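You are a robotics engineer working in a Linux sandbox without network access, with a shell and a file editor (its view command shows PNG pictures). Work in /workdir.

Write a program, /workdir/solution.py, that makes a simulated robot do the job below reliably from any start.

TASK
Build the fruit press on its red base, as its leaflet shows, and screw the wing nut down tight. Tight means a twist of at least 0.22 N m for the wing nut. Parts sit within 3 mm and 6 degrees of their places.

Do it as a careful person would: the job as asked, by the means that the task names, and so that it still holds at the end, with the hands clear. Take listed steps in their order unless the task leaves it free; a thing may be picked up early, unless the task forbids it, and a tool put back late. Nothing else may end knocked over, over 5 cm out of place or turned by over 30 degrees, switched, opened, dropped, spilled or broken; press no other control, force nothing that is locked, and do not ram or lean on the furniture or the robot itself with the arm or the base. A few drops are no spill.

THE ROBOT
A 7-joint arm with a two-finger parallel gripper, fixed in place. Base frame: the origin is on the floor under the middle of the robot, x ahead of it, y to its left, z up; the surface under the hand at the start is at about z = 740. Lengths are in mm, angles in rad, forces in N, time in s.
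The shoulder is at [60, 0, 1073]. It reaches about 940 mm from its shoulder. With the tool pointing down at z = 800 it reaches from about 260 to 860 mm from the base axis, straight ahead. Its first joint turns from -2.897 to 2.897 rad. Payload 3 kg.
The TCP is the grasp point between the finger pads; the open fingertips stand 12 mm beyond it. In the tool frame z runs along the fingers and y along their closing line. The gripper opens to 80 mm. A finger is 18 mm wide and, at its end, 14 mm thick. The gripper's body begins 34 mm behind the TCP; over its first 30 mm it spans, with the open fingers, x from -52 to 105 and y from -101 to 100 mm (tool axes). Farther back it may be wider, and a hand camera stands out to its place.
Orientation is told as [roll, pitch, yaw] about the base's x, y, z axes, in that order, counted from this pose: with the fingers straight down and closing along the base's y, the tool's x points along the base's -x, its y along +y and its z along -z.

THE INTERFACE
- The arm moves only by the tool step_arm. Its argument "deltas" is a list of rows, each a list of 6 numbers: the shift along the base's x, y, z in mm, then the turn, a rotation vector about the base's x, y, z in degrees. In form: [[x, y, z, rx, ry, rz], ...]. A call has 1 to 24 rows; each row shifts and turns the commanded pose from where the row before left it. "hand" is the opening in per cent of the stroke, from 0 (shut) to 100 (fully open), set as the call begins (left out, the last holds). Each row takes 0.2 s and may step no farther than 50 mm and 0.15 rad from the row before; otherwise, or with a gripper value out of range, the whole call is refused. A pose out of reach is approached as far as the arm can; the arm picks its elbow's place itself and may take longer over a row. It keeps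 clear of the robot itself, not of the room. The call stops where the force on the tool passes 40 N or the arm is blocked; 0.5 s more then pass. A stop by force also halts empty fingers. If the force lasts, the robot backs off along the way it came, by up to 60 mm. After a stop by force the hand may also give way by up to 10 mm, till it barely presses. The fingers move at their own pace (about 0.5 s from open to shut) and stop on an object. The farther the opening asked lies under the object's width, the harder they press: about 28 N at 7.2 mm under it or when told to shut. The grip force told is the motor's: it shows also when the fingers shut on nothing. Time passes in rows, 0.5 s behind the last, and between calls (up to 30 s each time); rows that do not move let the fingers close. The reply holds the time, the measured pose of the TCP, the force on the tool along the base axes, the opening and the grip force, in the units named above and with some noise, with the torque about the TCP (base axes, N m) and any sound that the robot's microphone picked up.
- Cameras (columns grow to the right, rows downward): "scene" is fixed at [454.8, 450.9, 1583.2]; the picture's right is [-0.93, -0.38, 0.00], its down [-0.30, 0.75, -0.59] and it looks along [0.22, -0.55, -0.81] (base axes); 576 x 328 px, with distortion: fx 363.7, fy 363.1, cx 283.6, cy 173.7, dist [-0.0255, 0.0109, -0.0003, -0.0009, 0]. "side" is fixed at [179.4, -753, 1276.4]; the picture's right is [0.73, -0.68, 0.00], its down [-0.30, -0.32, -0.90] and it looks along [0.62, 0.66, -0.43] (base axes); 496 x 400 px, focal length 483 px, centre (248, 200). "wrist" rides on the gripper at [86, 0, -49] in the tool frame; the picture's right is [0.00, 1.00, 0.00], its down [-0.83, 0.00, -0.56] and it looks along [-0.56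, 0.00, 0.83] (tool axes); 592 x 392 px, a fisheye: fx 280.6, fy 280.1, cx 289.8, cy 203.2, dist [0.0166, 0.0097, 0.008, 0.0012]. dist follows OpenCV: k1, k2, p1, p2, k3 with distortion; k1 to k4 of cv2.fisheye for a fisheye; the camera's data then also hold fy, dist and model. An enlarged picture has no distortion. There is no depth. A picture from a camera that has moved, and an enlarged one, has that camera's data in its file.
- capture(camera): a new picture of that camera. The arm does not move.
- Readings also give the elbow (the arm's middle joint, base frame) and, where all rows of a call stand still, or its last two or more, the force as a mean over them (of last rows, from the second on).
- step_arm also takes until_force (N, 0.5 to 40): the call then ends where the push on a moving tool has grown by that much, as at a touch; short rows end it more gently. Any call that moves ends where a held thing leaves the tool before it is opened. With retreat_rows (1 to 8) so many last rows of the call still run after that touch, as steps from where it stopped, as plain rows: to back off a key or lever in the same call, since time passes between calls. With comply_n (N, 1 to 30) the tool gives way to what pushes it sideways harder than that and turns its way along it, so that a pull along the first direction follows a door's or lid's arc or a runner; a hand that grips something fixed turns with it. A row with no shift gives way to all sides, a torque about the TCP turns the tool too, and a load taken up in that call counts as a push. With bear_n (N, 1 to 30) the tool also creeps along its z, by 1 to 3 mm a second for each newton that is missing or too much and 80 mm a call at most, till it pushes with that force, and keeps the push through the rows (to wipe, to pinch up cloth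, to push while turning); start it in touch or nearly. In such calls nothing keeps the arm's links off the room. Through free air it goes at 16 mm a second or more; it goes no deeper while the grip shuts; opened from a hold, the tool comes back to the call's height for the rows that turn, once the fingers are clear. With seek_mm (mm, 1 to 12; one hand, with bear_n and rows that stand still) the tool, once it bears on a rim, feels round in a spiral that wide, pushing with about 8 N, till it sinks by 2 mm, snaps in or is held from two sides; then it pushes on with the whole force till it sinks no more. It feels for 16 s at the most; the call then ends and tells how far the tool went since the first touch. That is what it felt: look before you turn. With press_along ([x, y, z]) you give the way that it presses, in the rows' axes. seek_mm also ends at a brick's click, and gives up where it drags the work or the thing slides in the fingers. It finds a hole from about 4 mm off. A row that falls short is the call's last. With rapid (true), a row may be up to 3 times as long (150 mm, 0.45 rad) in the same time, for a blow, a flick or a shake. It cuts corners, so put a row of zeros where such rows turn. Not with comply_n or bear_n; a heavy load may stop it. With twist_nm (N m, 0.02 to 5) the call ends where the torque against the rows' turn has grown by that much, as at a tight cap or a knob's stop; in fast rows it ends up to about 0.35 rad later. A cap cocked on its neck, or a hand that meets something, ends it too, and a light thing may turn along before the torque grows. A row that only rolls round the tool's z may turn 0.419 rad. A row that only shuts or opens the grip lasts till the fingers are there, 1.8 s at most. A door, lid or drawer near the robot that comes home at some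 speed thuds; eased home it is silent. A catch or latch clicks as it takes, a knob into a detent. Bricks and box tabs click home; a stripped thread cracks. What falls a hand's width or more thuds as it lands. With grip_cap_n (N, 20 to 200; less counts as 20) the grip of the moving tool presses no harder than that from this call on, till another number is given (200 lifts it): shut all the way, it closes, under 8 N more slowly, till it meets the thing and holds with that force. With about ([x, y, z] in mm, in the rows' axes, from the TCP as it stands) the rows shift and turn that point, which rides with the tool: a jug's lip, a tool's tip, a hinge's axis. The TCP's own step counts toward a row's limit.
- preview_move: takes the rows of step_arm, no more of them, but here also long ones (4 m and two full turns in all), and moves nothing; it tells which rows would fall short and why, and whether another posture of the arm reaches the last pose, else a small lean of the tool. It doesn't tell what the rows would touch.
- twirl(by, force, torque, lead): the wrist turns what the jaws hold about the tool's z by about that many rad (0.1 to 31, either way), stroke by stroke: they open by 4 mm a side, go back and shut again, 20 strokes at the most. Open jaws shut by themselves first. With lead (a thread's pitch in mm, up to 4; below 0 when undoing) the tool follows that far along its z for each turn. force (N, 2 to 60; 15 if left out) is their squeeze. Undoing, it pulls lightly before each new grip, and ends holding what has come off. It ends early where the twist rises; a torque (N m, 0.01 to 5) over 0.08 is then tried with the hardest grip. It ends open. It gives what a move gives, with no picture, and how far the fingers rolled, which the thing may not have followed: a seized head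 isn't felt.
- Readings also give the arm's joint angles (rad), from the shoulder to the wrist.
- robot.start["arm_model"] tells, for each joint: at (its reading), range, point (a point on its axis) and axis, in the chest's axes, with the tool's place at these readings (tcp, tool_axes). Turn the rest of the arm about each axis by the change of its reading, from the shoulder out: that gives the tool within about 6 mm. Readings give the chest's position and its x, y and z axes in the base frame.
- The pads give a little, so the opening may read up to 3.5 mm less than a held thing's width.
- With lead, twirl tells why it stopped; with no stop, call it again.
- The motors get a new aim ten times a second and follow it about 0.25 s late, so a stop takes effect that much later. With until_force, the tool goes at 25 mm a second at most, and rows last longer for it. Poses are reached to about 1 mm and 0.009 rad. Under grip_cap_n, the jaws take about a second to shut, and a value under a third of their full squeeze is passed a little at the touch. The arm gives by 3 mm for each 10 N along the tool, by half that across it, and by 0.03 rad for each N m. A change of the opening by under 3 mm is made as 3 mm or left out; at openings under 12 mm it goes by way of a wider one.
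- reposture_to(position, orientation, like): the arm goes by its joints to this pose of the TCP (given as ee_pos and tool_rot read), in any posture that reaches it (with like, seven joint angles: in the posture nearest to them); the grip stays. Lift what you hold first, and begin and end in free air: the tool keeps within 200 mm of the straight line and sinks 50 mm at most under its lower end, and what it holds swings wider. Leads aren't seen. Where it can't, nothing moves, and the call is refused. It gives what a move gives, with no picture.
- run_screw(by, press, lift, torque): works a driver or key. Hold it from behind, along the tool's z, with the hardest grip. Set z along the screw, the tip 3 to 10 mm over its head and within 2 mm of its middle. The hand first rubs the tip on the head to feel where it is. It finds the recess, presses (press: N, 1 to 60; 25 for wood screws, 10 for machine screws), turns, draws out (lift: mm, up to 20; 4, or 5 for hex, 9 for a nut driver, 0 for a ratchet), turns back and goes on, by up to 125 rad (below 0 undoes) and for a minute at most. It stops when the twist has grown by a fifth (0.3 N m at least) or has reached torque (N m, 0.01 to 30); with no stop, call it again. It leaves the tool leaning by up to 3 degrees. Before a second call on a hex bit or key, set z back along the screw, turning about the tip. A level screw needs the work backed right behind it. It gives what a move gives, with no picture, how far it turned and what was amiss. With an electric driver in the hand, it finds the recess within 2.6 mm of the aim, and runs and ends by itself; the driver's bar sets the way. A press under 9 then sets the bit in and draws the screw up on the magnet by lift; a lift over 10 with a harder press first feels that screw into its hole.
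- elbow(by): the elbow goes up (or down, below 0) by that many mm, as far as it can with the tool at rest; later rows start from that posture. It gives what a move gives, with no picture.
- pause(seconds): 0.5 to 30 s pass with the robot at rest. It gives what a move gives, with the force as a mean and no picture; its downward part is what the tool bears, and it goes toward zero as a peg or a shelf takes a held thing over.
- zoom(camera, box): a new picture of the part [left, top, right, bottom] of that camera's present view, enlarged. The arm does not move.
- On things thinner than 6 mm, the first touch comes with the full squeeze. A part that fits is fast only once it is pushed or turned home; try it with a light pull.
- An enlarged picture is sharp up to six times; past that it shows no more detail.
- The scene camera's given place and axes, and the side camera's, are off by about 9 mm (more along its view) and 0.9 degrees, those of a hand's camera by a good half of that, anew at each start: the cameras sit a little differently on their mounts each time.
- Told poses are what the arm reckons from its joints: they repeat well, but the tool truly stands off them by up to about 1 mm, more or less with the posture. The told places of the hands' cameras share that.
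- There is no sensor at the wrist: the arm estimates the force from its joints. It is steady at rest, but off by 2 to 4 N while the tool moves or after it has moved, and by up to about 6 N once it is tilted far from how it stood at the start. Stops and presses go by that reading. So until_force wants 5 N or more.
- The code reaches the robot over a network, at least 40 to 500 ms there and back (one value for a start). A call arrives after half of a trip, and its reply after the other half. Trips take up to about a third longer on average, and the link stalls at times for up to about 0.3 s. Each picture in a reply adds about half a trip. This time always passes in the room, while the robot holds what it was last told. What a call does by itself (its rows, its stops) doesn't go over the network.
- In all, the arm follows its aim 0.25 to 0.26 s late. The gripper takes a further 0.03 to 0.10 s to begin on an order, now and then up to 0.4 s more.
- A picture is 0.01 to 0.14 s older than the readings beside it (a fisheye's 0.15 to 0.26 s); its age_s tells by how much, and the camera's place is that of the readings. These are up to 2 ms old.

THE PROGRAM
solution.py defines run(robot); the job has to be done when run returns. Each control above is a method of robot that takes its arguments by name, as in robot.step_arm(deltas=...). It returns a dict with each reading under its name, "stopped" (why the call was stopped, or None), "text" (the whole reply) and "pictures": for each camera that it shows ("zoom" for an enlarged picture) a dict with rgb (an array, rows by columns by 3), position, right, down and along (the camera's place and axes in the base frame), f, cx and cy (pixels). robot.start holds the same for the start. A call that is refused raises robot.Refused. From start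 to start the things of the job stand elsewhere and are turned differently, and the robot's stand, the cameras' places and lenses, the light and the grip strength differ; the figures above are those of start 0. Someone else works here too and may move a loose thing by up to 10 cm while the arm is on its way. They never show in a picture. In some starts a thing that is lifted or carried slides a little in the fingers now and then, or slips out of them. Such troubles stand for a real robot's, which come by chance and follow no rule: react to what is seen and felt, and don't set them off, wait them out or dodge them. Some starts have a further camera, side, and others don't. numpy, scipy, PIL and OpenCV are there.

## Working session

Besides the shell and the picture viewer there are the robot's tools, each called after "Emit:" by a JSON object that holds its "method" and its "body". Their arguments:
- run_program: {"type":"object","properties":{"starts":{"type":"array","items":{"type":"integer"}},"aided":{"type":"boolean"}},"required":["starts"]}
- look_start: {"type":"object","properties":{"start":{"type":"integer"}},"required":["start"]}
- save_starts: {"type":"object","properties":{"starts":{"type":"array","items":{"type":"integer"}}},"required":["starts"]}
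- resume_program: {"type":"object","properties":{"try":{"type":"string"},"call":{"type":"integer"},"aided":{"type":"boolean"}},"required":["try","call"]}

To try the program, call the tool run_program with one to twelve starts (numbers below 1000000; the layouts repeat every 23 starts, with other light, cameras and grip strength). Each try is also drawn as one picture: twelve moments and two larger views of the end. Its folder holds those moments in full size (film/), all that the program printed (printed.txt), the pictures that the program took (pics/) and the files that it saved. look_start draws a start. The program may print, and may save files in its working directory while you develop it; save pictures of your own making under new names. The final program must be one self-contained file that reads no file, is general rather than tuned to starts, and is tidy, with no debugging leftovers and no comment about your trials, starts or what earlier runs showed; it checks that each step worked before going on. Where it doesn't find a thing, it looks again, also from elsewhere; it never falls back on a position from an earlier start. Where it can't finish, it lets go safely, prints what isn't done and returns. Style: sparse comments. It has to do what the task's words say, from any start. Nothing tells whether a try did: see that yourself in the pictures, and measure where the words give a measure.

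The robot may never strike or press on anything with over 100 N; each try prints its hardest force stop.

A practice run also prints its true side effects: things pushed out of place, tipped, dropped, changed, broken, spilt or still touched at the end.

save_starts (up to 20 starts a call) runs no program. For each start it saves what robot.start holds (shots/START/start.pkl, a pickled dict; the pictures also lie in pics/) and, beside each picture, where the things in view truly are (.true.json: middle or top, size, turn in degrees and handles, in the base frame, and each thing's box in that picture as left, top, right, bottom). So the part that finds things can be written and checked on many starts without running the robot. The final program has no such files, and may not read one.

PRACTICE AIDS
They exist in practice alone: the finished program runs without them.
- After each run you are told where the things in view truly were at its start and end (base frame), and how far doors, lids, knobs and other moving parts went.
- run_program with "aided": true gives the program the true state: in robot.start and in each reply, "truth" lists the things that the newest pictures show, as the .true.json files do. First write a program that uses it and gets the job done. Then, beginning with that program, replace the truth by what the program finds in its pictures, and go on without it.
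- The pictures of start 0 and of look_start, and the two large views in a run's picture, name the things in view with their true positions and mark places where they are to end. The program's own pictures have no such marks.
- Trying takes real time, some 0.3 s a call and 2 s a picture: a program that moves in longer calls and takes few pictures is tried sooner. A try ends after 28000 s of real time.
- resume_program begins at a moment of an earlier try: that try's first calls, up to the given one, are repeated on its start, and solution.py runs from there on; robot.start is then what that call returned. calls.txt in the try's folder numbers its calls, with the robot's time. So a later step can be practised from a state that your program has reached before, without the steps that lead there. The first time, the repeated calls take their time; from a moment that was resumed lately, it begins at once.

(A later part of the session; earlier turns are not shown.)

```bash
cd /workdir && cat src/a_head.py src/b_view.py src/c_parts.py
```

```text
"""Builds the fruit press on its base and screws the wing nut down tight.

Things are found by fitting their edges to enlarged pictures of the wrist camera.
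Lengths are in mm; the hand's orientation is (yaw, pitch, roll) with the yaw unwrapped.
"""
from collections import Counter
from dataclasses import dataclass, replace
from functools import cached_property
from itertools import islice, permutations, product

import cv2
import numpy as np
from scipy.optimize import least_squares
from scipy.spatial.transform import Rotation

UP = np.array([0., 0., 1.])
SHOULDER = np.array([60., 0., 1073.])
CAMERA_AT = np.array([86., 0., -49.])
CAMERA_AXES = np.array([[0, 1, 0], [-.8267, 0, -.5626], [-.5626, 0, .8267]]).T
YAW_RANGE = (-2.05, 3.55)
SIGHT = .39
CLEAR = 190.


class GiveUp(Exception):
    """The job can't be finished."""


class Missed(Exception):
    """A step failed and may be tried again."""


def turn(yaw, pitch=0., roll=0.):
    return Rotation.from_euler('xyz', [roll, pitch, yaw]).as_matrix()


def tool_axes(angles):
    return turn(*angles) * [-1, 1, -1]


def heading(angle):
    return np.array([np.cos(angle), np.sin(angle), 0.])


def azimuth(p):
    return np.arctan2(p[1] - SHOULDER[1], p[0] - SHOULDER[0])


def apart(a, b):
    return np.hypot(a[0] - b[0], a[1] - b[1])


def level(p, z):
    return np.array([p[0], p[1], z])


def wrapped(angle, period):
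    return (angle + period / 2) % period - period / 2


def slab(xs, ys, zs, spacing=6.):
    return np.array(list(product(*(np.linspace(a, b, int(np.ceil(abs(b - a) / spacing)) + 1) for a, b in (xs, ys, zs)))))


def yaws_like(yaw, period, p):
    """The yaws, a whole number of periods from this one, that the wrist can take at p."""
    low, high = azimuth(p) + np.array(YAW_RANGE)
    return np.arange(low + (yaw - low) % period, high, period)


# ---------------------------------------------------------------- pictures
# A shape is an array of edge points, each row a place and a tangent. A solid's edges also
# have the normals of the two faces that meet there.

def circle(radius, z, count=None):
    a = np.linspace(0, 2 * np.pi, count or int(16 + radius), endpoint=False)
    return np.c_[radius * np.cos(a), radius * np.sin(a), 0 * a + z, -np.sin(a), np.cos(a), 0 * a]


def line(a, b, count):
    a, b = np.array(a, float), np.array(b, float)
    return np.c_[np.linspace(a, b, count + 2)[1:-1], np.tile((b - a) / np.linalg.norm(b - a), (count, 1))]


def oblong(x, y, z, counts=(3, 5)):
    corners = np.array([[-x, -y, z], [x, -y, z], [x, y, z], [-x, y, z]])
    return np.vstack([line(corners[i - 1], corners[i], counts[1 - i % 2]) for i in range(4)])


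def lathe(*corners):
    """A round solid's edges; a corner is its radius, its z and the way its two faces look, in degrees outward from up."""
    edges = []
    for radius, z, *faces in corners:
        edge = circle(radius, z)
        edges.append(np.hstack([edge] + [edge[:, :3] * [1, 1, 0] * np.sin(a) / radius + UP * np.cos(a) for a in np.radians(faces)]))
    return np.vstack(edges)


def box(middle, half, counts):
    edges = []
    for k, a, b in product(range(3), (-1, 1), (-1, 1)):
        end, one, other = np.roll(np.diag([1, a, b]), k, axis=1)
        edge = line(middle + (one + other - end) * half, middle + (one + other + end) * half, counts[k])
        edges.append(np.c_[edge, np.tile(np.r_[one, other], (counts[k], 1))])
    return np.vstack(edges)


def placed(shape, p, axes=np.eye(3)):
    """The shape at p with these axes; both may be arrays of many."""
    moved = shape.reshape(-1, 3) @ np.swapaxes(axes, -1, -2)
    moved = moved.reshape(moved.shape[:-2] + shape.shape)
    return moved + (np.expand_dims(np.asarray(p, float) + np.zeros(3), -2) @ np.eye(3, shape.shape[1]))


def facing(edges, eye, test=np.logical_or):
    """The shape that a solid shows to eye: hidden edges lose their tangent. With an exclusive or, its outline."""
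    sight = eye - edges[..., :3]
    shown = test((sight * edges[..., 6:9]).sum(-1) > 0, (sight * edges[..., 9:]).sum(-1) > 0)
    return np.concatenate([edges[..., :3], edges[..., 3:6] * shown[..., None]], -1)


def sample(image, pixels, border=cv2.BORDER_REPLICATE):
    return cv2.remap(image, pixels.astype(np.float32), None, cv2.INTER_LINEAR, borderMode=border)


def grain(image, blur, noise):
    """The directions of an image's edges, as complex numbers of twice their angle."""
    image = cv2.GaussianBlur(image, (0, 0), blur)
    slope = cv2.Sobel(image, -1, 1, 0) / 8 + 1j * cv2.Sobel(image, -1, 0, 1) / 8
    return (-(slope ** 2).sum(2) / ((np.abs(slope) ** 2).sum(2) + noise)).astype(np.complex64)


class View:
    """An enlarged wrist picture; mount corrects the camera's place (mm) and turn (0.01 rad) on the hand."""

    def __init__(self, picture, tcp, opening, mount):
        self.rgb = picture['rgb'].astype(np.float32)
        self.soft = cv2.GaussianBlur(np.sqrt(self.rgb * 255), (0, 0), .8)
        self.f = picture['f']
        self.middle = np.array([picture['cx'], picture['cy']]) - .5
        self.told = Rotation.from_matrix(np.array([picture[k] for k in ('right', 'down', 'along')]).T).as_matrix()
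        self.tcp, self.tool, self.opening = tcp, self.told @ CAMERA_AXES.T, opening
        self.remount(mount)

    def remount(self, mount):
        self.axes = self.told @ Rotation.from_rotvec(mount[3:] / 100).as_matrix()
        self.eye = self.tcp + self.tool @ (CAMERA_AT + mount[:3])

    def pixels(self, points):
        q = (points - self.eye) @ self.axes
        return self.f * q[..., :2] / np.maximum(q[..., 2:], 1e-3) + self.middle

    def shows(self, points):
        """Which points lie in the picture and not behind the hand."""
        u = self.pixels(points)
        inside = ((u > 3) & (u < np.array(self.rgb.shape[1::-1]) - 4)).all(-1)
        eye, ends = (self.eye - self.tcp) @ self.tool, (points - self.tcp) @ self.tool
        x, y, z = np.moveaxis(eye + (ends - eye) * ((eye[0] - 9) / np.maximum(eye[0] - ends[..., :1], 1e-3)), -1, 0)
        beside = np.abs(y) - self.opening / 2
        return inside & ~((ends[..., 0] < 9) & ((z < -30) | (z < 14) & (beside > -2) & (beside < 24)))

    def visible(self, shape):
        return self.shows(shape[..., :3]) & shape[..., 3:].any(-1)

    def colours(self, points):
        """For each row of points the middling tint against the picture's grey: log(red / green), log(green / blue)."""
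        everywhere, here = (-np.diff(np.log(rgb + 4)) for rgb in (self.rgb[::6, ::6], sample(self.rgb, self.pixels(points))))
        grey = np.vstack([everywhere[np.abs(everywhere).max(-1) < .22], [0, 0]])
        return np.median(here, 1) - np.median(grey, 0)

    def edges(self, shape, reach):
        """For each edge point the likeliest picture edge within reach pixels, its normal, and whether there is one."""
        u = self.pixels(shape[:, :3])
        along = self.pixels(shape[:, :3] + shape[:, 3:] * .05) - u
        along /= np.linalg.norm(along, axis=1, keepdims=True) + 1e-9
        normal = along[:, ::-1] * [1, -1]
        offsets = np.arange(-reach - 2, reach + 2.01, .5)
        across = u[:, None] + normal[:, None] * offsets[:, None]
        profile = np.mean([sample(self.soft, across + along[:, None] * k) for k in (-1.5, 0, 1.5)], 0)
        slope = np.linalg.norm(profile[:, 2:] - profile[:, :-2], axis=2)
        peak = (slope[:, 1:-1] >= slope[:, 2:]) & (slope[:, 1:-1] > slope[:, :-2])
        best = (peak * np.sqrt(slope[:, 1:-1]) * np.exp(-(offsets[2:-2] / reach) ** 2)).argmax(1)
        rows = np.arange(len(u))
        a, b, c = (slope[rows, best + i] for i in range(3))
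        off = offsets[best + 2] + .25 * (a - c) / np.minimum(a - 2 * b + c, -1e-6)
        return u + normal * off[:, None], normal, peak[rows, best] & (b > 1.5) & self.visible(shape)

    @cached_property
    def directions(self):
        field = grain(self.soft, 1.2, 3)
        return np.dstack([field.real, field.imag])

    def agreement(self, shapes):
        """For each of many shapes, how well the picture's edges run along it, up to 1."""
        u = self.pixels(shapes[..., :3])
        along = (self.pixels(shapes[..., :3] + shapes[..., 3:] * .05) - u) @ [1, -1j]
        seen = sample(self.directions, u, cv2.BORDER_CONSTANT) @ [1, 1j]
        return (seen * along ** 2 / (np.abs(along) ** 2 + 1e-9)).real.sum(-1) / np.maximum((along != 0).sum(-1), 1)

    @cached_property
    def strokes(self):
        """The picture's straight pieces of edge, each as the two lines of sight to its ends."""
        found = [cv2.createLineSegmentDetector().detect(self.soft[..., c].astype(np.uint8))[0] for c in (0, 2)]
        ends = np.vstack([np.zeros((0, 2, 2))] + [lines.reshape(-1, 2, 2) for lines in found if lines is not None])
        ends = ends[np.linalg.norm(ends[:, 0] - ends[:, 1], axis=1) > 9]
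        return np.dstack([(ends - self.middle) / self.f, np.ones((len(ends), 2))]) @ self.axes.T

    def search(self, shape, centre, half, yaws, count):
        """The best places of an upright shape on the level of centre, as (score, place, yaw)."""
        cell = 1.5 if half > 60 else 1.
        margin, n = int(np.hypot(*shape[:, :2].T).max() / cell) + 2, int(half / cell)
        steps = np.arange(-n - margin, n + margin + 1) * cell
        grid = np.dstack(np.meshgrid(steps, steps) + (np.zeros((len(steps),) * 2),)) + centre
        grains = {z: grain(sample(self.soft, self.pixels(grid + UP * z)), .6, 20) * self.shows(grid + UP * z)
                  for z in np.unique(shape[:, 2])}
        scores = np.zeros((len(yaws), 2 * n + 1, 2 * n + 1), np.float32)
        for score, yaw in zip(scores, yaws):
            for x, y, z, tx, ty, _ in placed(shape, 0, turn(yaw)):
                i, j = margin + round(y / cell), margin + round(x / cell)
                window = grains[min(grains, key=lambda k: abs(k - z))][i:i + 2 * n + 1, j:j + 2 * n + 1]
                score += (window * np.complex64((tx - 1j * ty) ** 2 / len(shape))).real
        best = scores.max(0)
        peaks = np.argwhere((best == cv2.dilate(best, np.ones((9, 9)))) & (best > .1))
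        peaks = sorted(peaks, key=lambda at: -best[tuple(at)])[:count]
        return [(best[i, j], grid[i + margin, j + margin], yaws[scores[:, i, j].argmax()]) for i, j in peaks]


def in_batches(work, *arrays):
    return np.concatenate([np.zeros(0)] + [work(*(array[i:i + 2000] for array in arrays)) for i in range(0, len(arrays[0]), 2000)])


def ridges(views, low, high):
    """The straight pieces of edge between two corners of space on which the views agree: middle, direction, length."""
    best = {}
    for a, b in permutations(views, 2):
        planes = np.cross(b.strokes[:, 0], b.strokes[:, 1])
        depths = (planes @ (b.eye - a.eye))[:, None, None] / (np.einsum('ikx,jx->jik', a.strokes, planes) + 1e-12)
        ends = a.eye + depths[..., None] * a.strokes
        inside = ((ends > low) & (ends < high)).all((2, 3))
        start, way = ends[inside][:, 0], np.diff(ends[inside], axis=1)[:, 0]
        lengths = np.linalg.norm(way, axis=1)
        along = way / lengths[:, None]
        shapes = np.stack([np.c_[start + way * k / 6, along] for k in range(1, 6)], 1)
        scores = in_batches(lambda some: np.sort([view.agreement(some) for view in views], 0)[1:].mean(0), shapes)
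        for stroke, score, *ridge in zip(np.nonzero(inside)[1], scores, start + way / 2, along, lengths):
            if score > best.get((a, stroke), [.6])[0]:
                best[a, stroke] = score, ridge
    return [ridge for _, ridge in best.values()]


def fit(views, model, start, spread, reaches=(3, 1.5, 1, 1)):
    """Moves the numbers of model(numbers, view) till its edges lie on the pictures' edges; reaches are in mm.

    Returns the numbers and the share of the visible edge points that found their edge.
    """
    x = start = np.array(start, float)
    for reach in reaches:
        found, shown = [], 0
        for view in views:
            shape = model(x, view)
            scale = view.f / ((shape[:, :3].mean(0) - view.eye) @ view.axes[:, 2])
            found.append(view.edges(shape, np.clip(reach * scale, 2, 40)) + (np.clip(scale, 1.5, 4),))
            shown += view.visible(shape).sum()

        def misses(x):
            gaps = [((view.pixels(model(x, view)[:, :3]) - u) * normal).sum(1)[ok] / scale
                    for view, (u, normal, ok, scale) in zip(views, found)]
            return np.concatenate(gaps)

        def costs(x, soft=max(.25, reach / 5)):
            gaps = misses(x) / soft
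            return np.r_[np.sign(gaps) * np.sqrt(np.log1p(gaps ** 2)), (x - start) / spread]

        x = least_squares(costs, x, x_scale=spread, max_nfev=8).x
    return x, (np.abs(misses(x)) < .5).sum() / max(shown, shape[:, 3:].any(1).sum() / 3)
# ---------------------------------------------------------------- the parts
# Heights count from a part's foot; seats, the spindle's tip and the pockets' rim from the table.

@dataclass(eq=False)
class Kind:
    """shape is what shows from above when it stands; face, the points whose colour must lie within tints."""
    name: str
    radius: float
    height: float
    shape: np.ndarray
    face: np.ndarray
    tints: tuple
    edges: np.ndarray = None
    width: float = 0.
    grip_heights: tuple = ()
    seats: tuple = ()
    two_way: bool = False
    yaws: tuple = (0.,)
    least_score: float = .65

    def spot(self, view, centre, half, count=6):
        """The parts of this kind that the view shows standing round centre."""
        parts = []
        for score, p, yaw in view.search(self.shape, centre, half, self.yaws, count):
            if score > self.least_score and self.coloured([view], p[None], turn(yaw)[None])[0]:
                x, _ = fit([view], lambda x, _: placed(self.shape, level(x, p[2]), turn(x[2])),
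                           [p[0], p[1], yaw], [2, 2, .1], (2, 1, 1))
                parts.append(Part(self, level(x, p[2]), x[2], score))
        return parts

    def feet(self, middles, axes):
        return middles - axes[..., 2] * self.height / 2

    def scores(self, views, middles, axes, every=2):
        def score(middles, axes):
            edges = placed(self.edges[::every], self.feet(middles, axes), axes)
            return np.mean([view.agreement(facing(edges, view.eye)) for view in views], 0)
        return in_batches(score, middles, axes)

    def anchors(self, length):
        """The places and tangents on the part where a straight piece of edge of that length may lie."""
        if self is STAVE:
            return [(np.array([4.6, 10.6, z]), UP) for z in (1 + length / 2, 84 - length / 2) if 22 < length < 95]
        rims = HUB[:14:2] if self is NUT else self.edges[self.edges[:, 1] == 0]
        return [(edge[:3], edge[3:6]) for edge in rims if np.hypot(*edge[:2]) > max(10, length / 1.1)]

    def coloured(self, views, feet, axes):
        """Which of these poses show the part's colour in half of the views."""
        def share(feet, axes):
            (low, high), face = np.transpose(self.tints), placed(self.face[:, :3], feet, axes)
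            return np.mean([((low < tints) & (tints < high)).all(1) for tints in (view.colours(face) for view in views)], 0)
        return in_batches(share, feet, axes) >= .5

    def possible(self, views, feet, axes, posts):
        """Which of these poses have the part's colour and don't run into the posts."""
        def inside(feet, axes):
            beside, above = gaps(placed(self.face[2::4, :3], feet, axes), posts)
            return ((beside < -1) & (above < 1.5)).any(-1).mean(-1)
        return (in_batches(inside, feet, axes) < .35) & self.coloured(views, feet, axes)

    def find(self, views, low, high, posts):
        """The likeliest parts of this kind, in any pose, between two corners of space and outside the posts."""
        spins = Rotation.from_rotvec(np.outer(np.arange(0, 2 * np.pi, .18), [1, 0, 0])).as_matrix()
        middles, axes = [np.zeros((0, 3))], [np.zeros((0, 3, 3))]
        for place, along, length in ridges(views, low, high):
            for (anchor, tangent), sense in product(self.anchors(length), (1, -1)):
                axes.append(frame(along * sense) @ spins @ frame(tangent).T)
                middles.append(place + axes[-1] @ (UP * self.height / 2 - anchor))
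        middles, axes = np.vstack(middles), np.vstack(axes)
        scores = self.scores(views, middles, axes) - (middles[:, 2] < low[2] + 3)
        best = np.argsort(-scores)[:8000]
        best = best[self.possible(views, self.feet(middles[best], axes[best]), axes[best], posts)]
        best = best[places_in_crowd(middles[best]) < 15][:300]
        middles, axes, scores = middles[best], axes[best], scores[best]
        noise = np.random.default_rng(0)
        for step in np.geomspace(1, .25, 70 if len(best) else 0):
            moved = middles + noise.normal(0, step, middles.shape)
            turned = Rotation.from_rotvec(noise.normal(0, step / 17, middles.shape)).as_matrix() @ axes
            new = self.scores(views, moved, turned)
            better = new > scores
            middles[better], axes[better], scores[better] = moved[better], turned[better], new[better]
        parts = []
        for i in np.argsort(-scores):
            if len(parts) < 30 and all(np.linalg.norm(middles[i] - part.middle) > 4 for part in parts):
                parts.append(posed(self, middles[i], axes[i], scores[i]))
        return parts


@dataclass(eq=False)
class Part:
    """Its foot is at p; it is tipped by tilt toward yaw and turned by spin about its own axis."""
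    kind: Kind
    p: np.ndarray
    yaw: float = 0.
    score: float = 0.
    tilt: float = 0.
    spin: float = 0.

    @property
    def axes(self):
        return turn(self.yaw, self.tilt) @ turn(self.spin)

    @property
    def middle(self):
        return self.p + self.axes[:, 2] * self.kind.height / 2

    @property
    def edges(self):
        return placed(self.kind.edges, self.p, self.axes)

    def flipped(self):
        return replace(self, p=2 * self.middle - self.p, yaw=self.yaw + np.pi, tilt=np.pi - self.tilt, spin=-self.spin)

    def met_from(self, yaw, height):
        """The pose that the pads of a hand at that yaw give it as they shut at that height, and how far they right it."""
        ahead, left, up = self.axes[:, 2] @ turn(yaw)
        tilt = np.arctan2(ahead, up)
        own = turn(yaw, tilt).T @ self.axes
        foot = self.p + (self.axes[:, 2] - turn(yaw, tilt)[:, 2]) * min(height, self.kind.height)
        return Part(self.kind, foot, yaw, self.score, tilt, wrapped(np.arctan2(own[1, 0], own[0, 0]), np.pi)), abs(left)

    def shift_in(self, view):
        """How far the view shows the part from its place, or None if it isn't there."""
        shape, steps = facing(self.edges, view.eye), slab((-5, 5), (-5, 5), (0, 0), .4)
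        scores = view.agreement(placed(shape, steps))
        x, share = fit([view], lambda x, _: placed(shape, level(x, 0)), steps[scores.argmax(), :2], [2, 2], (1, .7, .7))
        dbg('last look', self.kind.name, x, round(scores.max(), 2), round(share, 2))  #dbg
        if scores.max() > .35:
            return level(x, 0) * (not self.tilt)

    def refined(self, views):
        """The pose that fits the views best; its score grows with the edges that they bear out."""
        kind, start = self.kind, self.axes

        def pose(x):
            axes = Rotation.from_rotvec(x[3:]).as_matrix() @ start
            return kind.feet(x[:3], axes), axes

        x, share = fit(views, lambda x, view: facing(placed(kind.edges, *pose(x)), view.eye),
                       np.r_[self.middle, 0, 0, 0], [3, 3, 3, .1, .1, .1], (2, 1.5, 1))
        part = posed(kind, x[:3], pose(x)[1])
        shown = np.mean([view.visible(facing(part.edges, view.eye)).mean() for view in views])
        part.score = (kind.scores(views, x[None, :3], part.axes[None], 1)[0] + share) / 2 * (shown / .7) ** .2
        return part

    def posts(self):
        """Upright cylinders that cover the part: x, y, radius, top."""
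        kind = self.kind
        if self.tilt:
            return ([(x, y, 2 if kind is STAVE else 5, z + .5) for x, y, z in self.edges[:, :3]]
                    + [(x, y, 5, z + 4) for x, y, z in placed(kind.face[1:-1, :3], self.p, self.axes) if kind is STAVE])
        if kind is STAVE:
            spots = [(0, y, 5) for y in (-6, 0, 6)]
        elif kind is NUT:
            spots = [(0, 0, 12.5)] + [(x, 0, 5) for x in (-24, -16, 16, 24)]
        elif kind is HOOP:
            spots = [(*point[:2], 10) for point in circle(46.5, 0, 30)]
        elif kind is RACK:
            spots = [(*place[:2], 23) for place in RACK_PLACES] + [(*point[:2], 7) for point in oblong(39, 88, 0, (8, 19))]
            spots += [(x, y, 7) for x, y in product((-40, 40), (-89, 89))]
        else:
            spots = [(0, 0, kind.radius)]
        return [(*(self.p + turn(self.yaw) @ [x, y, 0])[:2], radius, self.p[2] + kind.height) for x, y, radius in spots]


def gaps(points, posts):
    """How far each point lies beside and above each post."""
    return np.hypot(points[..., :1] - posts[:, 0], points[..., 1:2] - posts[:, 1]) - posts[:, 2], points[..., 2:] - posts[:, 3]


def places_in_crowd(points):
    """For each point, how many before it lie in the same 15 mm cell."""
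    cells = points // 15 @ [1, 1e3, 1e6]
    return np.array([np.sum(cells[:i] == cell) for i, cell in enumerate(cells)])


def frame(along):
    across = np.cross(along, [.123, .456, .881])
    across /= np.linalg.norm(across)
    return np.array([along, across, np.cross(along, across)]).T


def posed(kind, middle, axes, score=0.):
    if kind.two_way and axes[2, 2] < 0:
        axes = axes * [1, -1, -1]
    yaw, tilt = np.arctan2(axes[1, 2], axes[0, 2]), np.arccos(np.clip(axes[2, 2], -1, 1))
    own = turn(yaw, tilt).T @ axes
    return Part(kind, kind.feet(middle, axes), yaw, score, tilt, np.arctan2(own[1, 0], own[0, 0]))


def chamfered(radius, bore, height, c):
    upper = [(radius - c, height, 0, 0), (radius, height - c, 45, 90), (bore + c, height, 0, 0), (bore, height - c, -45, -45)]
    return upper + [(r, height - z, 180 - a, 180 - b) for r, z, a, b in upper]


def round_kind(name, radius, height, corners, face, tints, **more):
    edges = lathe(*corners)
    return Kind(name, radius, height, edges[edges[:, 8] == 1, :6], circle(*face), tints, edges, **more)


RED, GREY, WOOD = ((.35, 4), (-.3, .8)), ((-.15, .12), (-.2, .15)), ((0, .6), (.1, 1.6))
TIP, RIM, POCKET_RADIUS, POCKET_STEP = 162., 44.2, 46., np.pi / 5
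RACK_FLOOR, POCKET_FLOOR, HOOP_WALL = 5.7, 29.5, 46.5
RACK_PLACES = [np.array([x, y, RACK_FLOOR]) for x in (-23, 23) for y in range(-76, 77, 38)]
POCKETS = np.vstack([placed(oblong(6.6, 12.6, RIM, (2, 4)), POCKET_RADIUS * heading(a), turn(a))
                     for a in np.arange(10) * POCKET_STEP])
SPOUT = np.vstack([line([-77, 12 * s, 40], [-100, 7.5 * s, 40], 8) for s in (-1, 1)])
BASE_POSTS = (0, 0, 77, RIM), (-82, 0, 12, 40), (-93, 0, 9, 40), (0, 80, 13, 12), (0, -80, 13, 12), (0, 0, 5.5, TIP)
WING_TOPS = np.vstack([line([13 * s, y, 21], [28 * s, y, 21], 5) for s, y in product((-1, 1), (-3.7, 3.7))]
                      + [line([28 * s, -4, 21], [28 * s, 4, 21], 2) for s in (-1, 1)])
WINGS = np.array([edge for s in (-1, 1) for edge in box([20.1 * s, 0, 15.3], [8.1, 4.35, 5.6], (5, 2, 3)) if abs(edge[0]) > 13])
HUB = lathe((11.6, 22, 0, 90), (6.7, 22, 0, 0), (11.8, .3, 180, 90))
STAVE_TOP = np.vstack([oblong(4, 10, 85, (2, 7))] + [line([-4, y, 50], [-4, y, 84], 8) for y in (-11, 11)])
STAVE_FRONT = np.vstack([line([-4, y, 0], [-4, y, 70], 14) for y in (-11, 11)]
                        + [line([x, -9, z], [x, 9, z], n) for x, z, n in ((-5, 1, 14), (-5, 84, 5), (-4, 85, 8), (4, 85, 12))])

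BASE = Kind('red base', 77, 45, np.vstack([POCKETS, circle(57, RIM), circle(36.9, RIM), circle(76, 40)]), circle(55, RIM), RED,
            yaws=np.arange(0, POCKET_STEP, .07), least_score=.55)
RACK = Kind('rack', 100, 20, np.vstack([placed(oblong(5, 10.5, 85, (1, 3)), p) for p in RACK_PLACES]
                                       + [oblong(46, 95, 20, (14, 20))]), oblong(40, 85, 20), WOOD,
            yaws=np.arange(0, np.pi, .05), least_score=.4)
STAVE = Kind('stave', 9, 85, STAVE_TOP, line([0, 0, 0], [0, 0, 85], 20), WOOD, box([0, 0, 42.5], [4.6, 10.6, 42.1], (3, 7, 17)),
             22, (74, 62, 50, 35, 20), (POCKET_FLOOR,) * 10, True)
HOOP = round_kind('top hoop', 56.5, 13, [(55.8, 13, 0, 90), (37.1, 13, 0, 0), (56.3, 0, 180, 90)] + [(r, 0, 180, 180) for r in (36.7, 39.5, 53)],
                  (46, 13), RED, width=20, grip_heights=(17,), seats=(107,))
PLATE = round_kind('pressing plate', 35.5, 26, [(34.3, 12, 0, 90), (14, 26, 0, 0), (7.5, 26, 0, 0), (34.8, .3, 180, 90), (7.4, 0, 180, 180)],
                   (27, 12), ((.08, .6), (.03, .55)), width=30, grip_heights=(26,), seats=(46,))
STRAINER = round_kind('strainer', 34, 16, [(34, 2.5, 0, 90), (10.3, 16, 0, 0), (6.9, 16, 0, 0), (34, 0, 180, 90), (6.9, 0, 180, 180)],
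                      (25, 2.5), GREY, width=22, grip_heights=(18,), seats=(30,))
BLOCK = round_kind('pressing block', 24, 24, chamfered(24, 7, 24, 1.5),
                   (16, 24), ((-.05, .35), (-.03, .65)), width=48, grip_heights=(19,), seats=(72, 96), two_way=True, least_score=.8)
COLLAR = round_kind('thrust collar', 15, 9, chamfered(15, 6.75, 9, .8),
                    (11, 9), ((-.1, .5), (.45, 4)), width=30, grip_heights=(14,), seats=(120,), two_way=True)
NUT = Kind('wing nut', 29, 22, np.vstack([HUB[HUB[:, 8] == 1, :6], WING_TOPS]), circle(9, 22), ((-.3, .3), (-.3, .3)),
           np.vstack([HUB, WINGS]), 25, (17,), (129,), yaws=np.arange(0, np.pi, .13), least_score=.5)
RINGS = HOOP, PLATE, STRAINER, BLOCK, COLLAR, NUT
ORDER = [STRAINER] + [STAVE] * 10 + [PLATE, HOOP, BLOCK, BLOCK, COLLAR, NUT]


@dataclass
class Hold:
    """A part in the hand: upright at this pitch, its foot then at offset (ahead, left, up) from the TCP."""
    kind: Kind
    offset: np.ndarray
    pitch: float
    spin: float = 0.

    @property
    def by_wing(self):
        return self.kind is NUT and abs(self.offset[0]) > 15

    @property
    def width(self):
        if self.by_wing:
            return 8.7
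        if self.kind is STAVE:
            return 22 * abs(np.cos(self.spin)) + 10 * abs(np.sin(self.spin))
        if self.kind is NUT and abs(self.spin) > 1:
            return 56.5
        return 71 if self.kind is PLATE and abs(self.pitch) > 1.8 else self.kind.width

    def tcp(self, foot, yaw, tilt=0.):
        return foot - turn(yaw, tilt) @ self.offset

    def part(self, tcp, angles):
        tilt = angles[1] - self.pitch
        return Part(self.kind, tcp + turn(angles[0], tilt) @ self.offset, angles[0], 0., tilt, self.spin)

    def hang(self, pitch):
        """How far the part hangs under the TCP."""
        return -self.part(np.zeros(3), (0, pitch)).edges[:, 2].min()

    def measured(self, view):
        """The hold as the view shows it after any slide or swing between the pads, and the share of edges that agree."""
        kind, hand, start = self.kind, view.tool * [-1, 1, -1], np.r_[self.offset, self.pitch]
        plain = STAVE_FRONT if kind is STAVE else kind.shape
        usual = -.35 < self.pitch < 1.2 and not (kind is STAVE and self.spin)

        def model(x, _):
            axes = hand @ turn(0, -x[3])
            pose = view.tcp + axes @ x[:3], axes @ turn(self.spin)
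            return placed(plain, *pose) if usual else facing(placed(kind.edges, *pose), view.eye)

        def odds(x):
            return -np.sum(np.log1p(((x - start) / [1.5, 9, 5, .1]) ** 2), -1) / 40

        slides = np.array(list(product(np.arange(-4, 4.1), [0], np.arange(-18, 2.5, .6), [0])))
        guesses = []
        for swing in np.arange(-.4, .4, .7 / max(kind.height, kind.radius)):
            xs = start + slides + [0, 0, 0, swing]
            moves = slides[:, None, :3] @ (hand @ turn(0, -xs[0, 3])).T
            scores = view.agreement(model(start + [0, 0, 0, swing], view) + np.dstack([moves, 0 * moves])) + odds(xs)
            guesses.append((scores.max(), xs[scores.argmax()]))
        guesses = [start] + [x for _, x in sorted(guesses, key=lambda guess: -guess[0])[:3]]
        x, share = max((fit([view], model, x, [1, .5, 1.5, .03], (1.2, .8, .8)) for x in guesses),
                       key=lambda result: result[1] + odds(result[0]))
        return Hold(kind, np.array([x[0], self.offset[1], x[2]]), x[3], self.spin), share
```

```bash
cd /workdir && cat src/d_arm.py src/e_bench.py
```

```text
# ---------------------------------------------------------------- the arm

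class Arm:
    """p and angles are measured; aim is the commanded pose, round which they scatter from call to call."""

    def __init__(self, robot):
        self.robot = robot
        self.mount = np.zeros(6)
        self.read(robot.start)
        self.aim = np.r_[self.p, self.angles]
        picture = robot.capture(camera='wrist')['pictures']['wrist']
        self.lens = picture['f'], np.array([picture['cx'], picture['cy']]), picture['rgb'].shape[1::-1]

    def read(self, reply):
        self.reply = reply
        self.p = np.array(reply['ee_pos'], float)
        self.opening = reply['opening']
        roll, pitch, yaw = reply['tool_rot']
        near = azimuth(self.p) - reply['joint angles'][6]
        self.angles = np.array([near + (yaw - near + np.pi) % (2 * np.pi) - np.pi, pitch, roll])

    def go(self, p, angles=None, opening=None, pace=45., twist=.14, rows=1, **options):
        """Moves straight to the pose, by at most pace mm and twist rad a row; tells whether it got there."""
        goal = np.r_[p, self.aim[3:] if angles is None else angles]
        way = goal - self.aim
        count = max(rows, int(max(np.linalg.norm(way[:3]) / pace, (abs(way[3]) + np.hypot(*way[4:])) / twist)) + 1)
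        poses = np.linspace(self.aim, goal, count + 1)
        if opening is not None:
            options['hand'] = float(np.clip(opening / .8, 0, 100))
        for i in range(0, count, 24):
            piece = poses[i:i + 25]
            self.read(self.robot.step_arm(deltas=deltas(piece), **options))
            note(self, deltas(piece), options)  #dbg
            off = np.r_[self.p, self.angles] - piece[-1]
            short = 'short by' in self.reply['text']
            arrived = not (short or self.reply['stopped'])
            self.aim = piece[-1] + off * (.2 if arrived and np.linalg.norm(off[:3]) < 1.3 and 'bear_n' not in options else 1)
            if 'left the tool' in self.reply['text']:
                raise Missed('it slipped out of the fingers')
            if not (arrived or short or options.keys() & {'until_force', 'twist_nm', 'bear_n'}):
                raise Missed('the hand ran into something')
            if not arrived:
                return False
        return True

    def reposture(self):
        yaw = float(azimuth(self.p))
        self.read(self.robot.reposture_to(position=self.p.tolist(), orientation=[0, 0, yaw], like=[yaw, -.2, 0, 2.1, 0, 1.25, 0]))
        self.aim = np.r_[self.p, self.angles]
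        dbg('repostured', self.aim, self.reply['joint angles'])  #dbg

    def could_go(self, stops):
        """Whether the arm's joints can follow a way through these poses."""
        corners = [self.aim] + [np.r_[stop] for stop in stops]
        poses = [self.aim] + [pose for a, b in zip(corners, corners[1:]) for pose in np.linspace(a, b, 4)[1:]]
        text = self.robot.preview_move(deltas=deltas(poses))['text']
        if 'short' in text: dbg('preview', text[:300])  #dbg
        return 'fall short' not in text

    def shift(self, way, **options):
        return self.go(self.aim[:3] + way, **options)

    def rise(self, z, **options):
        return self.p[2] > z - 1 or self.go(level(self.aim, z), **options)

    def feel_in(self, top, depth, enough, asides):
        """Lowers the TCP from top by depth; where it touches before it has sunk enough, tries again a little aside."""
        for aside in asides:
            start = top + turn(self.aim[3]) @ np.r_[aside, 0]
            self.go(start)
            if self.go(start - UP * depth, pace=3, until_force=7) or self.p[2] < top[2] - enough:
                return True
            dbg('touched %.1f of %.1f' % (top[2] - self.p[2], depth), np.array(aside))  #dbg
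            self.go(start)
        return False

    def grip(self, opening):
        self.shift(0, opening=opening, rows=2)

    def view(self, target, radius):
        """An enlarged wrist picture of the ball of that radius round target."""
        self.shift(0)
        f, middle, size = self.lens
        axes = tool_axes(self.angles)
        q = (target - self.p - axes @ CAMERA_AT) @ axes @ CAMERA_AXES
        side = np.hypot(q[0], q[1]) + 1e-9
        half = np.clip(f * np.arctan(radius / np.linalg.norm(q)), 50, 170)
        centre = np.clip(middle + f * np.arctan2(side, q[2]) * q[:2] / side, half, np.array(size) - half)
        reply = self.robot.zoom(camera='wrist', box=np.r_[centre - half, centre + half].round(2).tolist())
        keep(self, reply, target, radius)  #dbg
        return View(reply['pictures']['zoom'], self.p, self.opening, self.mount)


def deltas(poses):
    return [np.r_[b[:3] - a[:3], Rotation.from_matrix(turn(*b[3:]) @ turn(*a[3:]).T).as_rotvec(degrees=True)].tolist()
            for a, b in zip(poses, poses[1:])]


def wrist(p, angles):
    """The place and axes of the last joint but one."""
    along = tool_axes(angles)[:, 2]
    across = np.cross(along, SHOULDER - p)
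    across /= np.linalg.norm(across)
    back = np.cross(across, along)
    return p - 207 * along + 88 * back, np.array([along, back, across]).T


def in_reach(p, angles):
    return 250 < np.linalg.norm(wrist(p, angles)[0] - SHOULDER) < 706 and apart(p, SHOULDER) > 230


def reachable(p, angles):
    return in_reach(p, angles) and YAW_RANGE[0] - .03 <= angles[0] - azimuth(p) <= YAW_RANGE[1] + .03


def strain(p, yaw):
    """A cost for the wrist's twist; it grows fast near the ends of its range."""
    twist = yaw - azimuth(p)
    return .4 * abs(twist) + 20 * max(abs(twist - np.mean(YAW_RANGE)) - 2.55, 0)


BODY = np.vstack([slab((-19, 19), (-101, 101), (-34, -34)), slab((-32, 32), (-101, 101), (-52, -52)),
                  slab((-53, -30), (-14, 14), (-46.5, -46.5)), slab((75, 107), (-25, 25), (-44, -44)),
                  slab((32, 75), (-25, 25), (-58, -58)), slab((-53, 107), (-25, 25), (-85, -85), 12),
                  slab((-35, 35), (-101, 101), (-100, -100), 14)] + [circle(52, z, 30)[:, :3] for z in range(-240, -119, 30)])
WRIST = np.vstack([circle(55, z, 32)[:, :3] for z in range(-50, 131, 12)])
FINGER = np.vstack([slab((-9, 9), (0, thickness), (z, z), 4.5)
                    for z, thickness in ((12, 14), (2, 15.5), (-7.5, 18), (-16, 22), (-25, 25), (-33, 28))])


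def hand_points(p, angles, opening):
    """Points on the hand's body, its fingers and the wrist."""
    finger = FINGER + [0, opening / 2, 0]
    hand = np.vstack([BODY, finger, finger * [1, -1, 1]]) @ tool_axes(angles).T + p
    return np.vstack([hand, placed(WRIST, *wrist(p, angles))])


def dip(pitch):
    """How far the lowest corner of the fingertips hangs under the TCP."""
    return 12 * abs(np.cos(pitch)) + 9 * abs(np.sin(pitch))


def sag(pitch):
    """How high over a flat top the TCP has to stay."""
    return max(dip(pitch) + 1.5, 8 - (BODY @ tool_axes((0, pitch, 0))[2]).min())
# ---------------------------------------------------------------- the bench: what lies where, and safe ways over it

class Bench:
    """The bench's own axes are those of the base, whose spout points to the front edge."""

    def __init__(self, arm):
        self.arm = arm
        self.table = 740.
        self.base = self.rack = None
        self.base_posts, self.loose, self.placed = [], [], []

    def on_base(self, height):
        return self.base.p + UP * height

    def local(self, p):
        return (p - self.base.p) @ self.base.axes

    def drawn_back(self, p, most):
        """p, moved toward the front edge till it is at most that far behind the base."""
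        return p - heading(self.base.yaw) * max(self.local(p)[0] - most, 0)

    def in_work_area(self, p, margin=0):
        x, y, _ = self.local(p)
        return margin - 330 < x < 190 - margin and abs(y) < 545 - margin

    def at_hand(self, kind):
        return [part for part in self.loose if part.kind is kind]

    def wanted(self, kind):
        return ORDER[len(self.placed):].count(kind)

    def seats(self, kind):
        """The places where the next part of this kind may sit."""
        if kind is not STAVE:
            return [Part(kind, self.on_base(kind.seats[-self.wanted(kind)]))]
        pockets = [Part(STAVE, self.on_base(POCKET_FLOOR) + POCKET_RADIUS * heading(angle), angle)
                   for angle in self.base.yaw + np.arange(10) * POCKET_STEP]
        return [pocket for pocket in pockets if all(apart(pocket.p, part.p) > 5 for part in self.placed)]

    # ------------------------------------------------------------ keeping clear

    def posts(self, skip=(), base=True):
        """Everything known to stand on the table, as upright cylinders: x, y, radius, top."""
        parts = [part for part in [self.rack] + self.loose + self.placed if part and part not in skip]
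        return np.array(self.base_posts * base + [post for part in parts for post in part.posts()]).reshape(-1, 4)

    @staticmethod
    def near_gaps(points, posts):
        low, high = points.min(0) - 20, points.max(0) + 20
        near = ((posts[:, :2] + posts[:, 2:3] > low[:2]) & (posts[:, :2] - posts[:, 2:3] < high[:2])).all(1)
        posts = posts[near & (posts[:, 3] > low[2])]
        return gaps(points[points[:, 2] < posts[:, 3].max(initial=0) + 20], posts)

    def room(self, p, angles, opening, posts):
        """The gap, up to 20 mm, between the hand and the posts or the stands, which lean behind the base."""
        if self.base is None:
            return 20.
        points = hand_points(p, angles, opening)
        x, y, z = self.local(points).T
        gap = np.maximum(np.minimum(165 + .55 * z, 205 + np.maximum(190 - np.abs(y), 0)) - x, z - 290).min(initial=20)
        beside, above = self.near_gaps(points, posts)
        return np.where((beside > 0) & (above > 0), np.hypot(beside, above), np.maximum(beside, above)).min(initial=gap)

    def lowest(self, p, angles, opening, posts, margin=1.2):
        """The lowest TCP height, over p or at it, that leaves the hand free."""
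        beside, above = self.near_gaps(hand_points(p, angles, opening), posts)
        return max(p[2] + margin - above[beside < margin].min(initial=margin), self.table + sag(angles[1]))

    def aloft(self, p, height, turns):
        """A place high over p, drawn back till the hand can take all these angles there."""
        q = level(p, max(p[2], self.table + height))
        if self.base is not None and q[2] < self.table + 320:
            q = self.drawn_back(q, 85)
        while apart(q, SHOULDER) > 450 and not all(in_reach(q, angles) for angles in turns):
            q -= 8 * heading(azimuth(q))
        return q

    def way(self, p, angles, hold=None):
        """The stops of a way over the top of everything, from the hand to a place above p."""
        ends = [(self.arm.p, self.arm.angles), (p, np.array(angles, float))]
        mild = [np.array([a[0], np.clip(a[1], -.45, .45), 0]) for _, a in ends]
        pitches = [pitch for (_, a), b in zip(ends, mild) for pitch in np.linspace(a[1], b[1], 3)]
        height = TIP + 20 + max(max(sag(pitch), hold.hang(pitch) if hold else 0, 22) for pitch in pitches)
        leave, come = ([(level(q, max(q[2], self.table + TIP + 15 + sag(a[1]))), a), (self.aloft(q, height, [a]), a),
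                        (self.aloft(q, height, [a, *np.linspace(*mild, 12)]), b)] for (q, a), b in zip(ends, mild))
        return leave + come[::-1]

    def route(self, p, angles, opening, hold):
        """The stops on the way to the pose; none if the hand is empty and the straight way is free."""
        arm, posts = self.arm, self.posts()
        n = int(max(np.linalg.norm(p - arm.p) / 20, np.abs(angles - arm.angles).max() / .15)) + 2
        straight = zip(np.linspace(arm.p, p, n), np.linspace(arm.angles, angles, n))
        width = max(arm.opening, opening or 0)
        if hold or not all(reachable(*pose) and self.room(*pose, width, posts) > 12 for pose in straight):
            return self.way(p, angles, hold)
        return []

    def travel(self, p, angles, opening=None, hold=None, **last_leg):
        arm = self.arm
        for stop in self.route(p, angles, opening, hold):
            if np.abs((np.r_[stop] - arm.aim) / [3, 3, 3, .03, .03, .03]).max() > 1:
                if not arm.go(*stop, opening=opening) and np.linalg.norm(arm.p - stop[0]) > 10:
                    raise Missed('the hand was held up on its way')
        if not arm.go(p, angles, opening=opening, **last_leg):
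            raise Missed('the hand did not get where it was sent')

    def unwind(self):
        """Brings the elbow back over the shoulder when it has wandered round to one side."""
        if abs(self.arm.reply['joint angles'][0] - azimuth(self.arm.p)) > 1.5:
            dbg('unwind', self.arm.reply['joint angles'])  #dbg
            yaw = azimuth(self.arm.p if self.base is None else self.base.p)
            self.travel(level(SHOULDER + 420 * heading(yaw), self.table + 400), (yaw, 0, 0))
            self.arm.reposture()

    def free_spots(self, hold, tilt):
        """Poses of the hand that set the held part down on bare table, the best first."""
        posts, pitch, options = self.posts(), hold.pitch + tilt, []
        for x, y in product(range(-190, 61, 25), range(-380, 381, 40)):
            p = self.base.p + self.base.axes @ [x, y, hold.hang(pitch)]
            space = gaps(p, posts)[0].min()
            if apart(p, SHOULDER) > 330 and space > 75:
                for yaw in azimuth(p) + np.arange(-3, 7) * np.pi / 6:
                    angles = yaw, pitch, 0.
                    if all(reachable(p + UP * up, angles) for up in (0, TIP + 60)):
                        cost = apart(p, self.arm.p) / 10 - min(space, 130) + 6 * abs(yaw - azimuth(p)) + abs(apart(p, SHOULDER) - 500) / 10
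                        options.append((cost, p, angles))
        for _, p, angles in sorted(options, key=lambda option: option[0]):
            if self.room(p, angles, hold.width + 8, posts) > 15:
                yield p, angles

    # ------------------------------------------------------------ looking

    def look(self, target, radius, distance, yaw=None, lean=.2, aside=0., needed=True):
        """A view of target from that distance, as near to that yaw and lean from the upright as the arm can."""
        yaw = azimuth(target) if yaw is None else yaw
        posts = self.posts()
        self.unwind()
        options = product(np.arange(-8, 9) * .4, lean + np.arange(-2, 7) * .1, (0, 40, 80, -40, -80))
        for swing, slant, back in sorted(options, key=lambda o: abs(o[0]) + 4 * abs(o[1] - lean) + abs(o[2]) / 30):
            angles = yaw + swing, SIGHT - slant, 0.
            p = target + turn(angles[0], -slant) @ [0, aside, distance + back] - tool_axes(angles) @ CAMERA_AT
            if (reachable(p, angles) and p[2] > self.table + 100 and self.room(p, angles, 80, posts) > 15
                    and self.arm.could_go(self.route(p, angles, 80, None) + [(p, angles)])):
                self.travel(p, angles, opening=80)
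                return self.arm.view(target, radius)
        if needed:
            raise Missed('there is no place to look from')

    def look_about(self, target, radius, distance):
        return [view for swing, lean in ((0, .05), (-1.3, .45), (0, .6), (1.3, .45))
                if (view := self.look(target, radius, distance, azimuth(target) + swing, lean, needed=False))]

    def find_base(self):
        """Looks for the base, first where the scene camera points."""
        self.base, self.base_posts = None, []
        eye, along = (np.array(self.arm.robot.start['pictures']['scene'][key]) for key in ('position', 'along'))
        aim = eye + along * (self.table - eye[2]) / along[2]
        around = [level(SHOULDER + r * heading(a), self.table) for r in (400, 620) for a in np.arange(-5, 6) * .4]
        for target in sorted(around, key=lambda p: apart(p, aim))[:12]:
            view = self.look(target, 230, 440, needed=False)
            for guess in BASE.spot(view, target, 240, 1) if view else []:
                if self.find_spout(guess) and self.calibrate():
                    return
                self.base, self.base_posts = None, []
        raise GiveUp('the red base was not found')

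    def find_spout(self, guess):
        view = self.look(guess.p + UP * RIM, 130, 400)
        for base in BASE.spot(view, guess.p, 40, 1):
            yaws = azimuth(base.p) + wrapped(base.yaw - azimuth(base.p), POCKET_STEP) + np.arange(-3, 4) * POCKET_STEP
            axes = np.array([turn(yaw) for yaw in yaws])
            redness = view.colours(placed(line([-80, 0, 38], [-98, 0, 38], 7)[:, :3], base.p, axes))[:, 0]
            scores = view.agreement(placed(SPOUT, base.p, axes)) + np.minimum(redness, 1)
            dbg('spout', np.degrees(yaws), scores)  #dbg
            self.base, self.base_posts = Part(BASE, base.p, yaws[scores.argmax()]), [(*base.p[:2], 15, self.table + TIP + 10)]
        return self.base is not None

    def calibrate(self):
        """Fits the base's place and the camera's mount together to views from all round."""
        base, views, pixels = self.base, [], []
        for distance, swing, lean, aside in ((300, 0, .2, 0), (250, 0, .3, -170), (230, -1.5, .5, 0), (200, 0, .65, 0),
                                             (250, 0, .3, 170), (380, 1.2, .35, 0), (230, 1.5, .05, 0), (240, 2.8, .35, 0)):
            view = self.look(self.on_base(RIM), 85, distance, azimuth(base.p) + swing, lean, aside)
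            sightings = [seen for z in range(-20, 21, 5) for seen in BASE.spot(view, base.p + UP * z, 32, 1)]
            if sightings:
                seen = max(sightings, key=lambda seen: seen.score)
                yaw = base.yaw + wrapped(seen.yaw - base.yaw, POCKET_STEP)
                x, share = fit([view], lambda x, _: placed(BASE.shape, x[:3], turn(x[3])), [*seen.p, yaw], [5, 5, 10, .1])
                dbg('base', x, round(seen.score, 2), round(share, 2))  #dbg
                if share > .55:
                    views.append(view)
                    pixels.append(view.pixels(placed(BASE.shape, x[:3], turn(x[3]))[:, :3]))
        if len(views) < 5:
            return False

        def model(x, view):
            view.remount(x[4:])
            return placed(BASE.shape, x[:3], turn(x[3]))

        def misses(x):
            return np.concatenate([view.pixels(model(x, view)[:, :3]) - u for view, u in zip(views, pixels)]).ravel()

        x = least_squares(misses, np.r_[base.p, base.yaw, np.zeros(6)], loss='soft_l1').x
        x, share = fit(views, model, x, [5, 5, 5, .1, 5, 5, 5, 1, 1, 1], (2, 1.5, 1, 1, 1))
        dbg('calibrated', x, share, len(views))  #dbg
        self.base, self.arm.mount, self.table = Part(BASE, x[:3], x[3]), x[4:], x[2]
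        self.base_posts = [(*(x[:3] + turn(x[3]) @ [ahead, left, 0])[:2], radius, self.table + top)
                           for ahead, left, radius, top in BASE_POSTS]
        return True

    def areas(self, aside=0):
        """The middles of views that cover the work area."""
        columns = np.array([-360, -120, 120, 360]) + aside
        rows = (30, columns), (-200 - abs(aside), columns[::-1])
        middles = [self.base.p + self.base.axes @ [x, y, 0] for x, ys in rows for y in ys]
        return [p + heading(azimuth(p)) * max(290 - apart(p, SHOULDER), 0) for p in middles]

    def take_stock(self, views):
        """Keeps the best sightings that can be the rings still wanted; older knowledge fills the gaps."""
        sightings = [part for (view, centre), kind in product(views, RINGS) if self.wanted(kind)
                     for part in kind.spot(view, centre, 220) if apart(part.p, self.base.p) > 55 and self.in_work_area(part.p)]
        kept = []
        for parts in sightings, [part for part in self.loose if part.kind is not STAVE]:
            for part in sorted(parts, key=lambda part: (RINGS.index(part.kind), -part.score)):
                if (sum(other.kind is part.kind for other in kept) < self.wanted(part.kind)
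                        and all(apart(part.p, other.p) > .6 * (part.kind.radius + other.kind.radius) for other in kept)):
                    kept.append(part)
        self.loose = kept + self.at_hand(STAVE)
        dbg('stock', [(p.kind.name.split()[-1], p.p[:2].round(1).tolist(), round(float(p.score), 2)) for p in kept])  #dbg

    def survey(self):
        """Looks over the work area for the rings and the rack, again from other places while some are missing."""
        for aside, swing in (0, 0), (90, .9), (-90, -.9):
            views = [(view, centre) for centre in self.areas(aside)
                     if (view := self.look(centre, 210, 420, azimuth(centre) + swing, needed=False))]
            self.take_stock(views)
            racks = [rack for view, centre in views if self.rack is None for rack in RACK.spot(view, centre, 220)]
            for guess in sorted(racks, key=lambda rack: -rack.score)[:3]:
                if self.rack is None:
                    self.measure_rack(guess)
            if len(self.loose) == len(ORDER):
                return
        if self.rack is None:
            raise GiveUp('the rack of staves was not found')

    def measure_rack(self, guess):
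        for rack in RACK.spot(self.look(guess.p + UP * 55, 125, 350), guess.p, 90, 1):
            dbg('rack', rack.p, rack.yaw, rack.score)  #dbg
            if rack.score > .5:
                self.rack = rack
                self.loose += [Part(STAVE, rack.p + rack.axes @ place, rack.yaw) for place in RACK_PLACES]

    def follow_rack(self):
        """Finds the rack again, with the staves that it still holds; tells whether it had been moved."""
        rack = self.rack
        places = {stave: (stave.p - rack.p) @ rack.axes for stave in self.at_hand(STAVE)}
        places = {stave: place for stave, place in places.items() if (np.abs(place) < [46, 95, 30]).all() and not stave.tilt}
        tops = [placed(oblong(5, 10.5, 85, (1, 3)), place) for place in places.values()]
        kind = replace(RACK, shape=np.vstack(tops + [oblong(46, 95, 20, (14, 20))]), yaws=rack.yaw + np.arange(-1.2, 1.2, .04))
        for seen in kind.spot(self.look(rack.p + UP * 40, 210, 420), rack.p, 130, 1):
            dbg('rack again', seen.p - rack.p, seen.yaw - rack.yaw, seen.score)  #dbg
            if seen.score > .5 and apart(seen.p, rack.p) + 80 * abs(seen.yaw - rack.yaw) > 3:
                for stave, place in places.items():
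                    stave.p, stave.yaw = seen.p + seen.axes @ place, stave.yaw + seen.yaw - rack.yaw
                rack.p, rack.yaw = seen.p, seen.yaw
                return True
        return False

    def search(self, kind, where):
        """Looks for a lost part in any pose, first round where, then all over the work area."""
        doubtful = []
        for centre in [level(where, self.table)] + sorted(self.areas(), key=lambda centre: apart(centre, where)):
            centre = self.drawn_back(centre, 80)
            views, posts = self.look_about(centre + UP * 20, 190, 380), self.posts(base=False)
            if len(views) < 2:
                continue
            guesses = [replace(seat, score=kind.scores(views, seat.middle[None], seat.axes[None])[0]) for seat in self.seats(kind)]
            guesses += kind.spot(views[0], centre, 200) if kind in RINGS else []
            guesses += kind.find(views, centre - [200, 200, 2], centre + [200, 200, TIP + 10], posts)
            tried = []
            for guess in guesses:
                if (len(tried) < 3 and guess.score > .5 and self.plausible(guess, views)
                        and all(np.linalg.norm(guess.middle - other.middle) > 25 for other in tried)):
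                    tried.append(guess)
                    part = self.examine(guess)
                    if part and part.score > (.62 if kind is STAVE else .7):
                        return part
                    doubtful += [part] if part else []
        if not doubtful:
            raise GiveUp(f'the {kind.name} was not found')
        return max(doubtful, key=lambda part: part.score)

    def plausible(self, part, views):
        points = part.edges[:, :3]
        resting = np.maximum(*gaps(points, self.posts())).min() < 6 or points[:, 2].min() < self.table + 6
        return (self.in_work_area(part.middle) and points[:, 2].min() > self.table - 4 and resting
                and part.kind.possible(views, part.p[None], part.axes[None], self.posts(base=False))[0])

    def examine(self, guess):
        """The part near the guess as close views show it, or None."""
        kind, middle = guess.kind, guess.middle
        reach = max(kind.radius, kind.height / 2) + 25
        views = self.look_about(middle, reach, 230)
        if len(views) < 2:
            return None
        low = np.maximum(middle - reach, [-np.inf, -np.inf, self.table - 2])
        guesses = [guess] + kind.find(views, low, middle + reach, self.posts(base=False))[:4]
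        guesses += [] if kind.two_way else [guess.flipped() for guess in guesses[:2]]
        parts = [part for part in (guess.refined(views) for guess in guesses) if self.plausible(part, views)]
        part = max(parts, key=lambda part: part.score, default=None)
        dbg('examined', kind.name, middle, [(p.middle.round(1).tolist(), round(float(p.tilt), 2), round(float(p.score), 2)) for p in sorted(parts, key=lambda p: -p.score)[:3]])  #dbg
        if part is None or part.score < .5:
            return None
        if part.tilt < min(.12, 2.5 / kind.radius):
            foot = part.p + (part.axes[:, 2] - UP) * kind.height
            return Part(kind, level(foot, self.table) if foot[2] < self.table + 3 else foot, part.yaw + part.spin, part.score)
        return part
```

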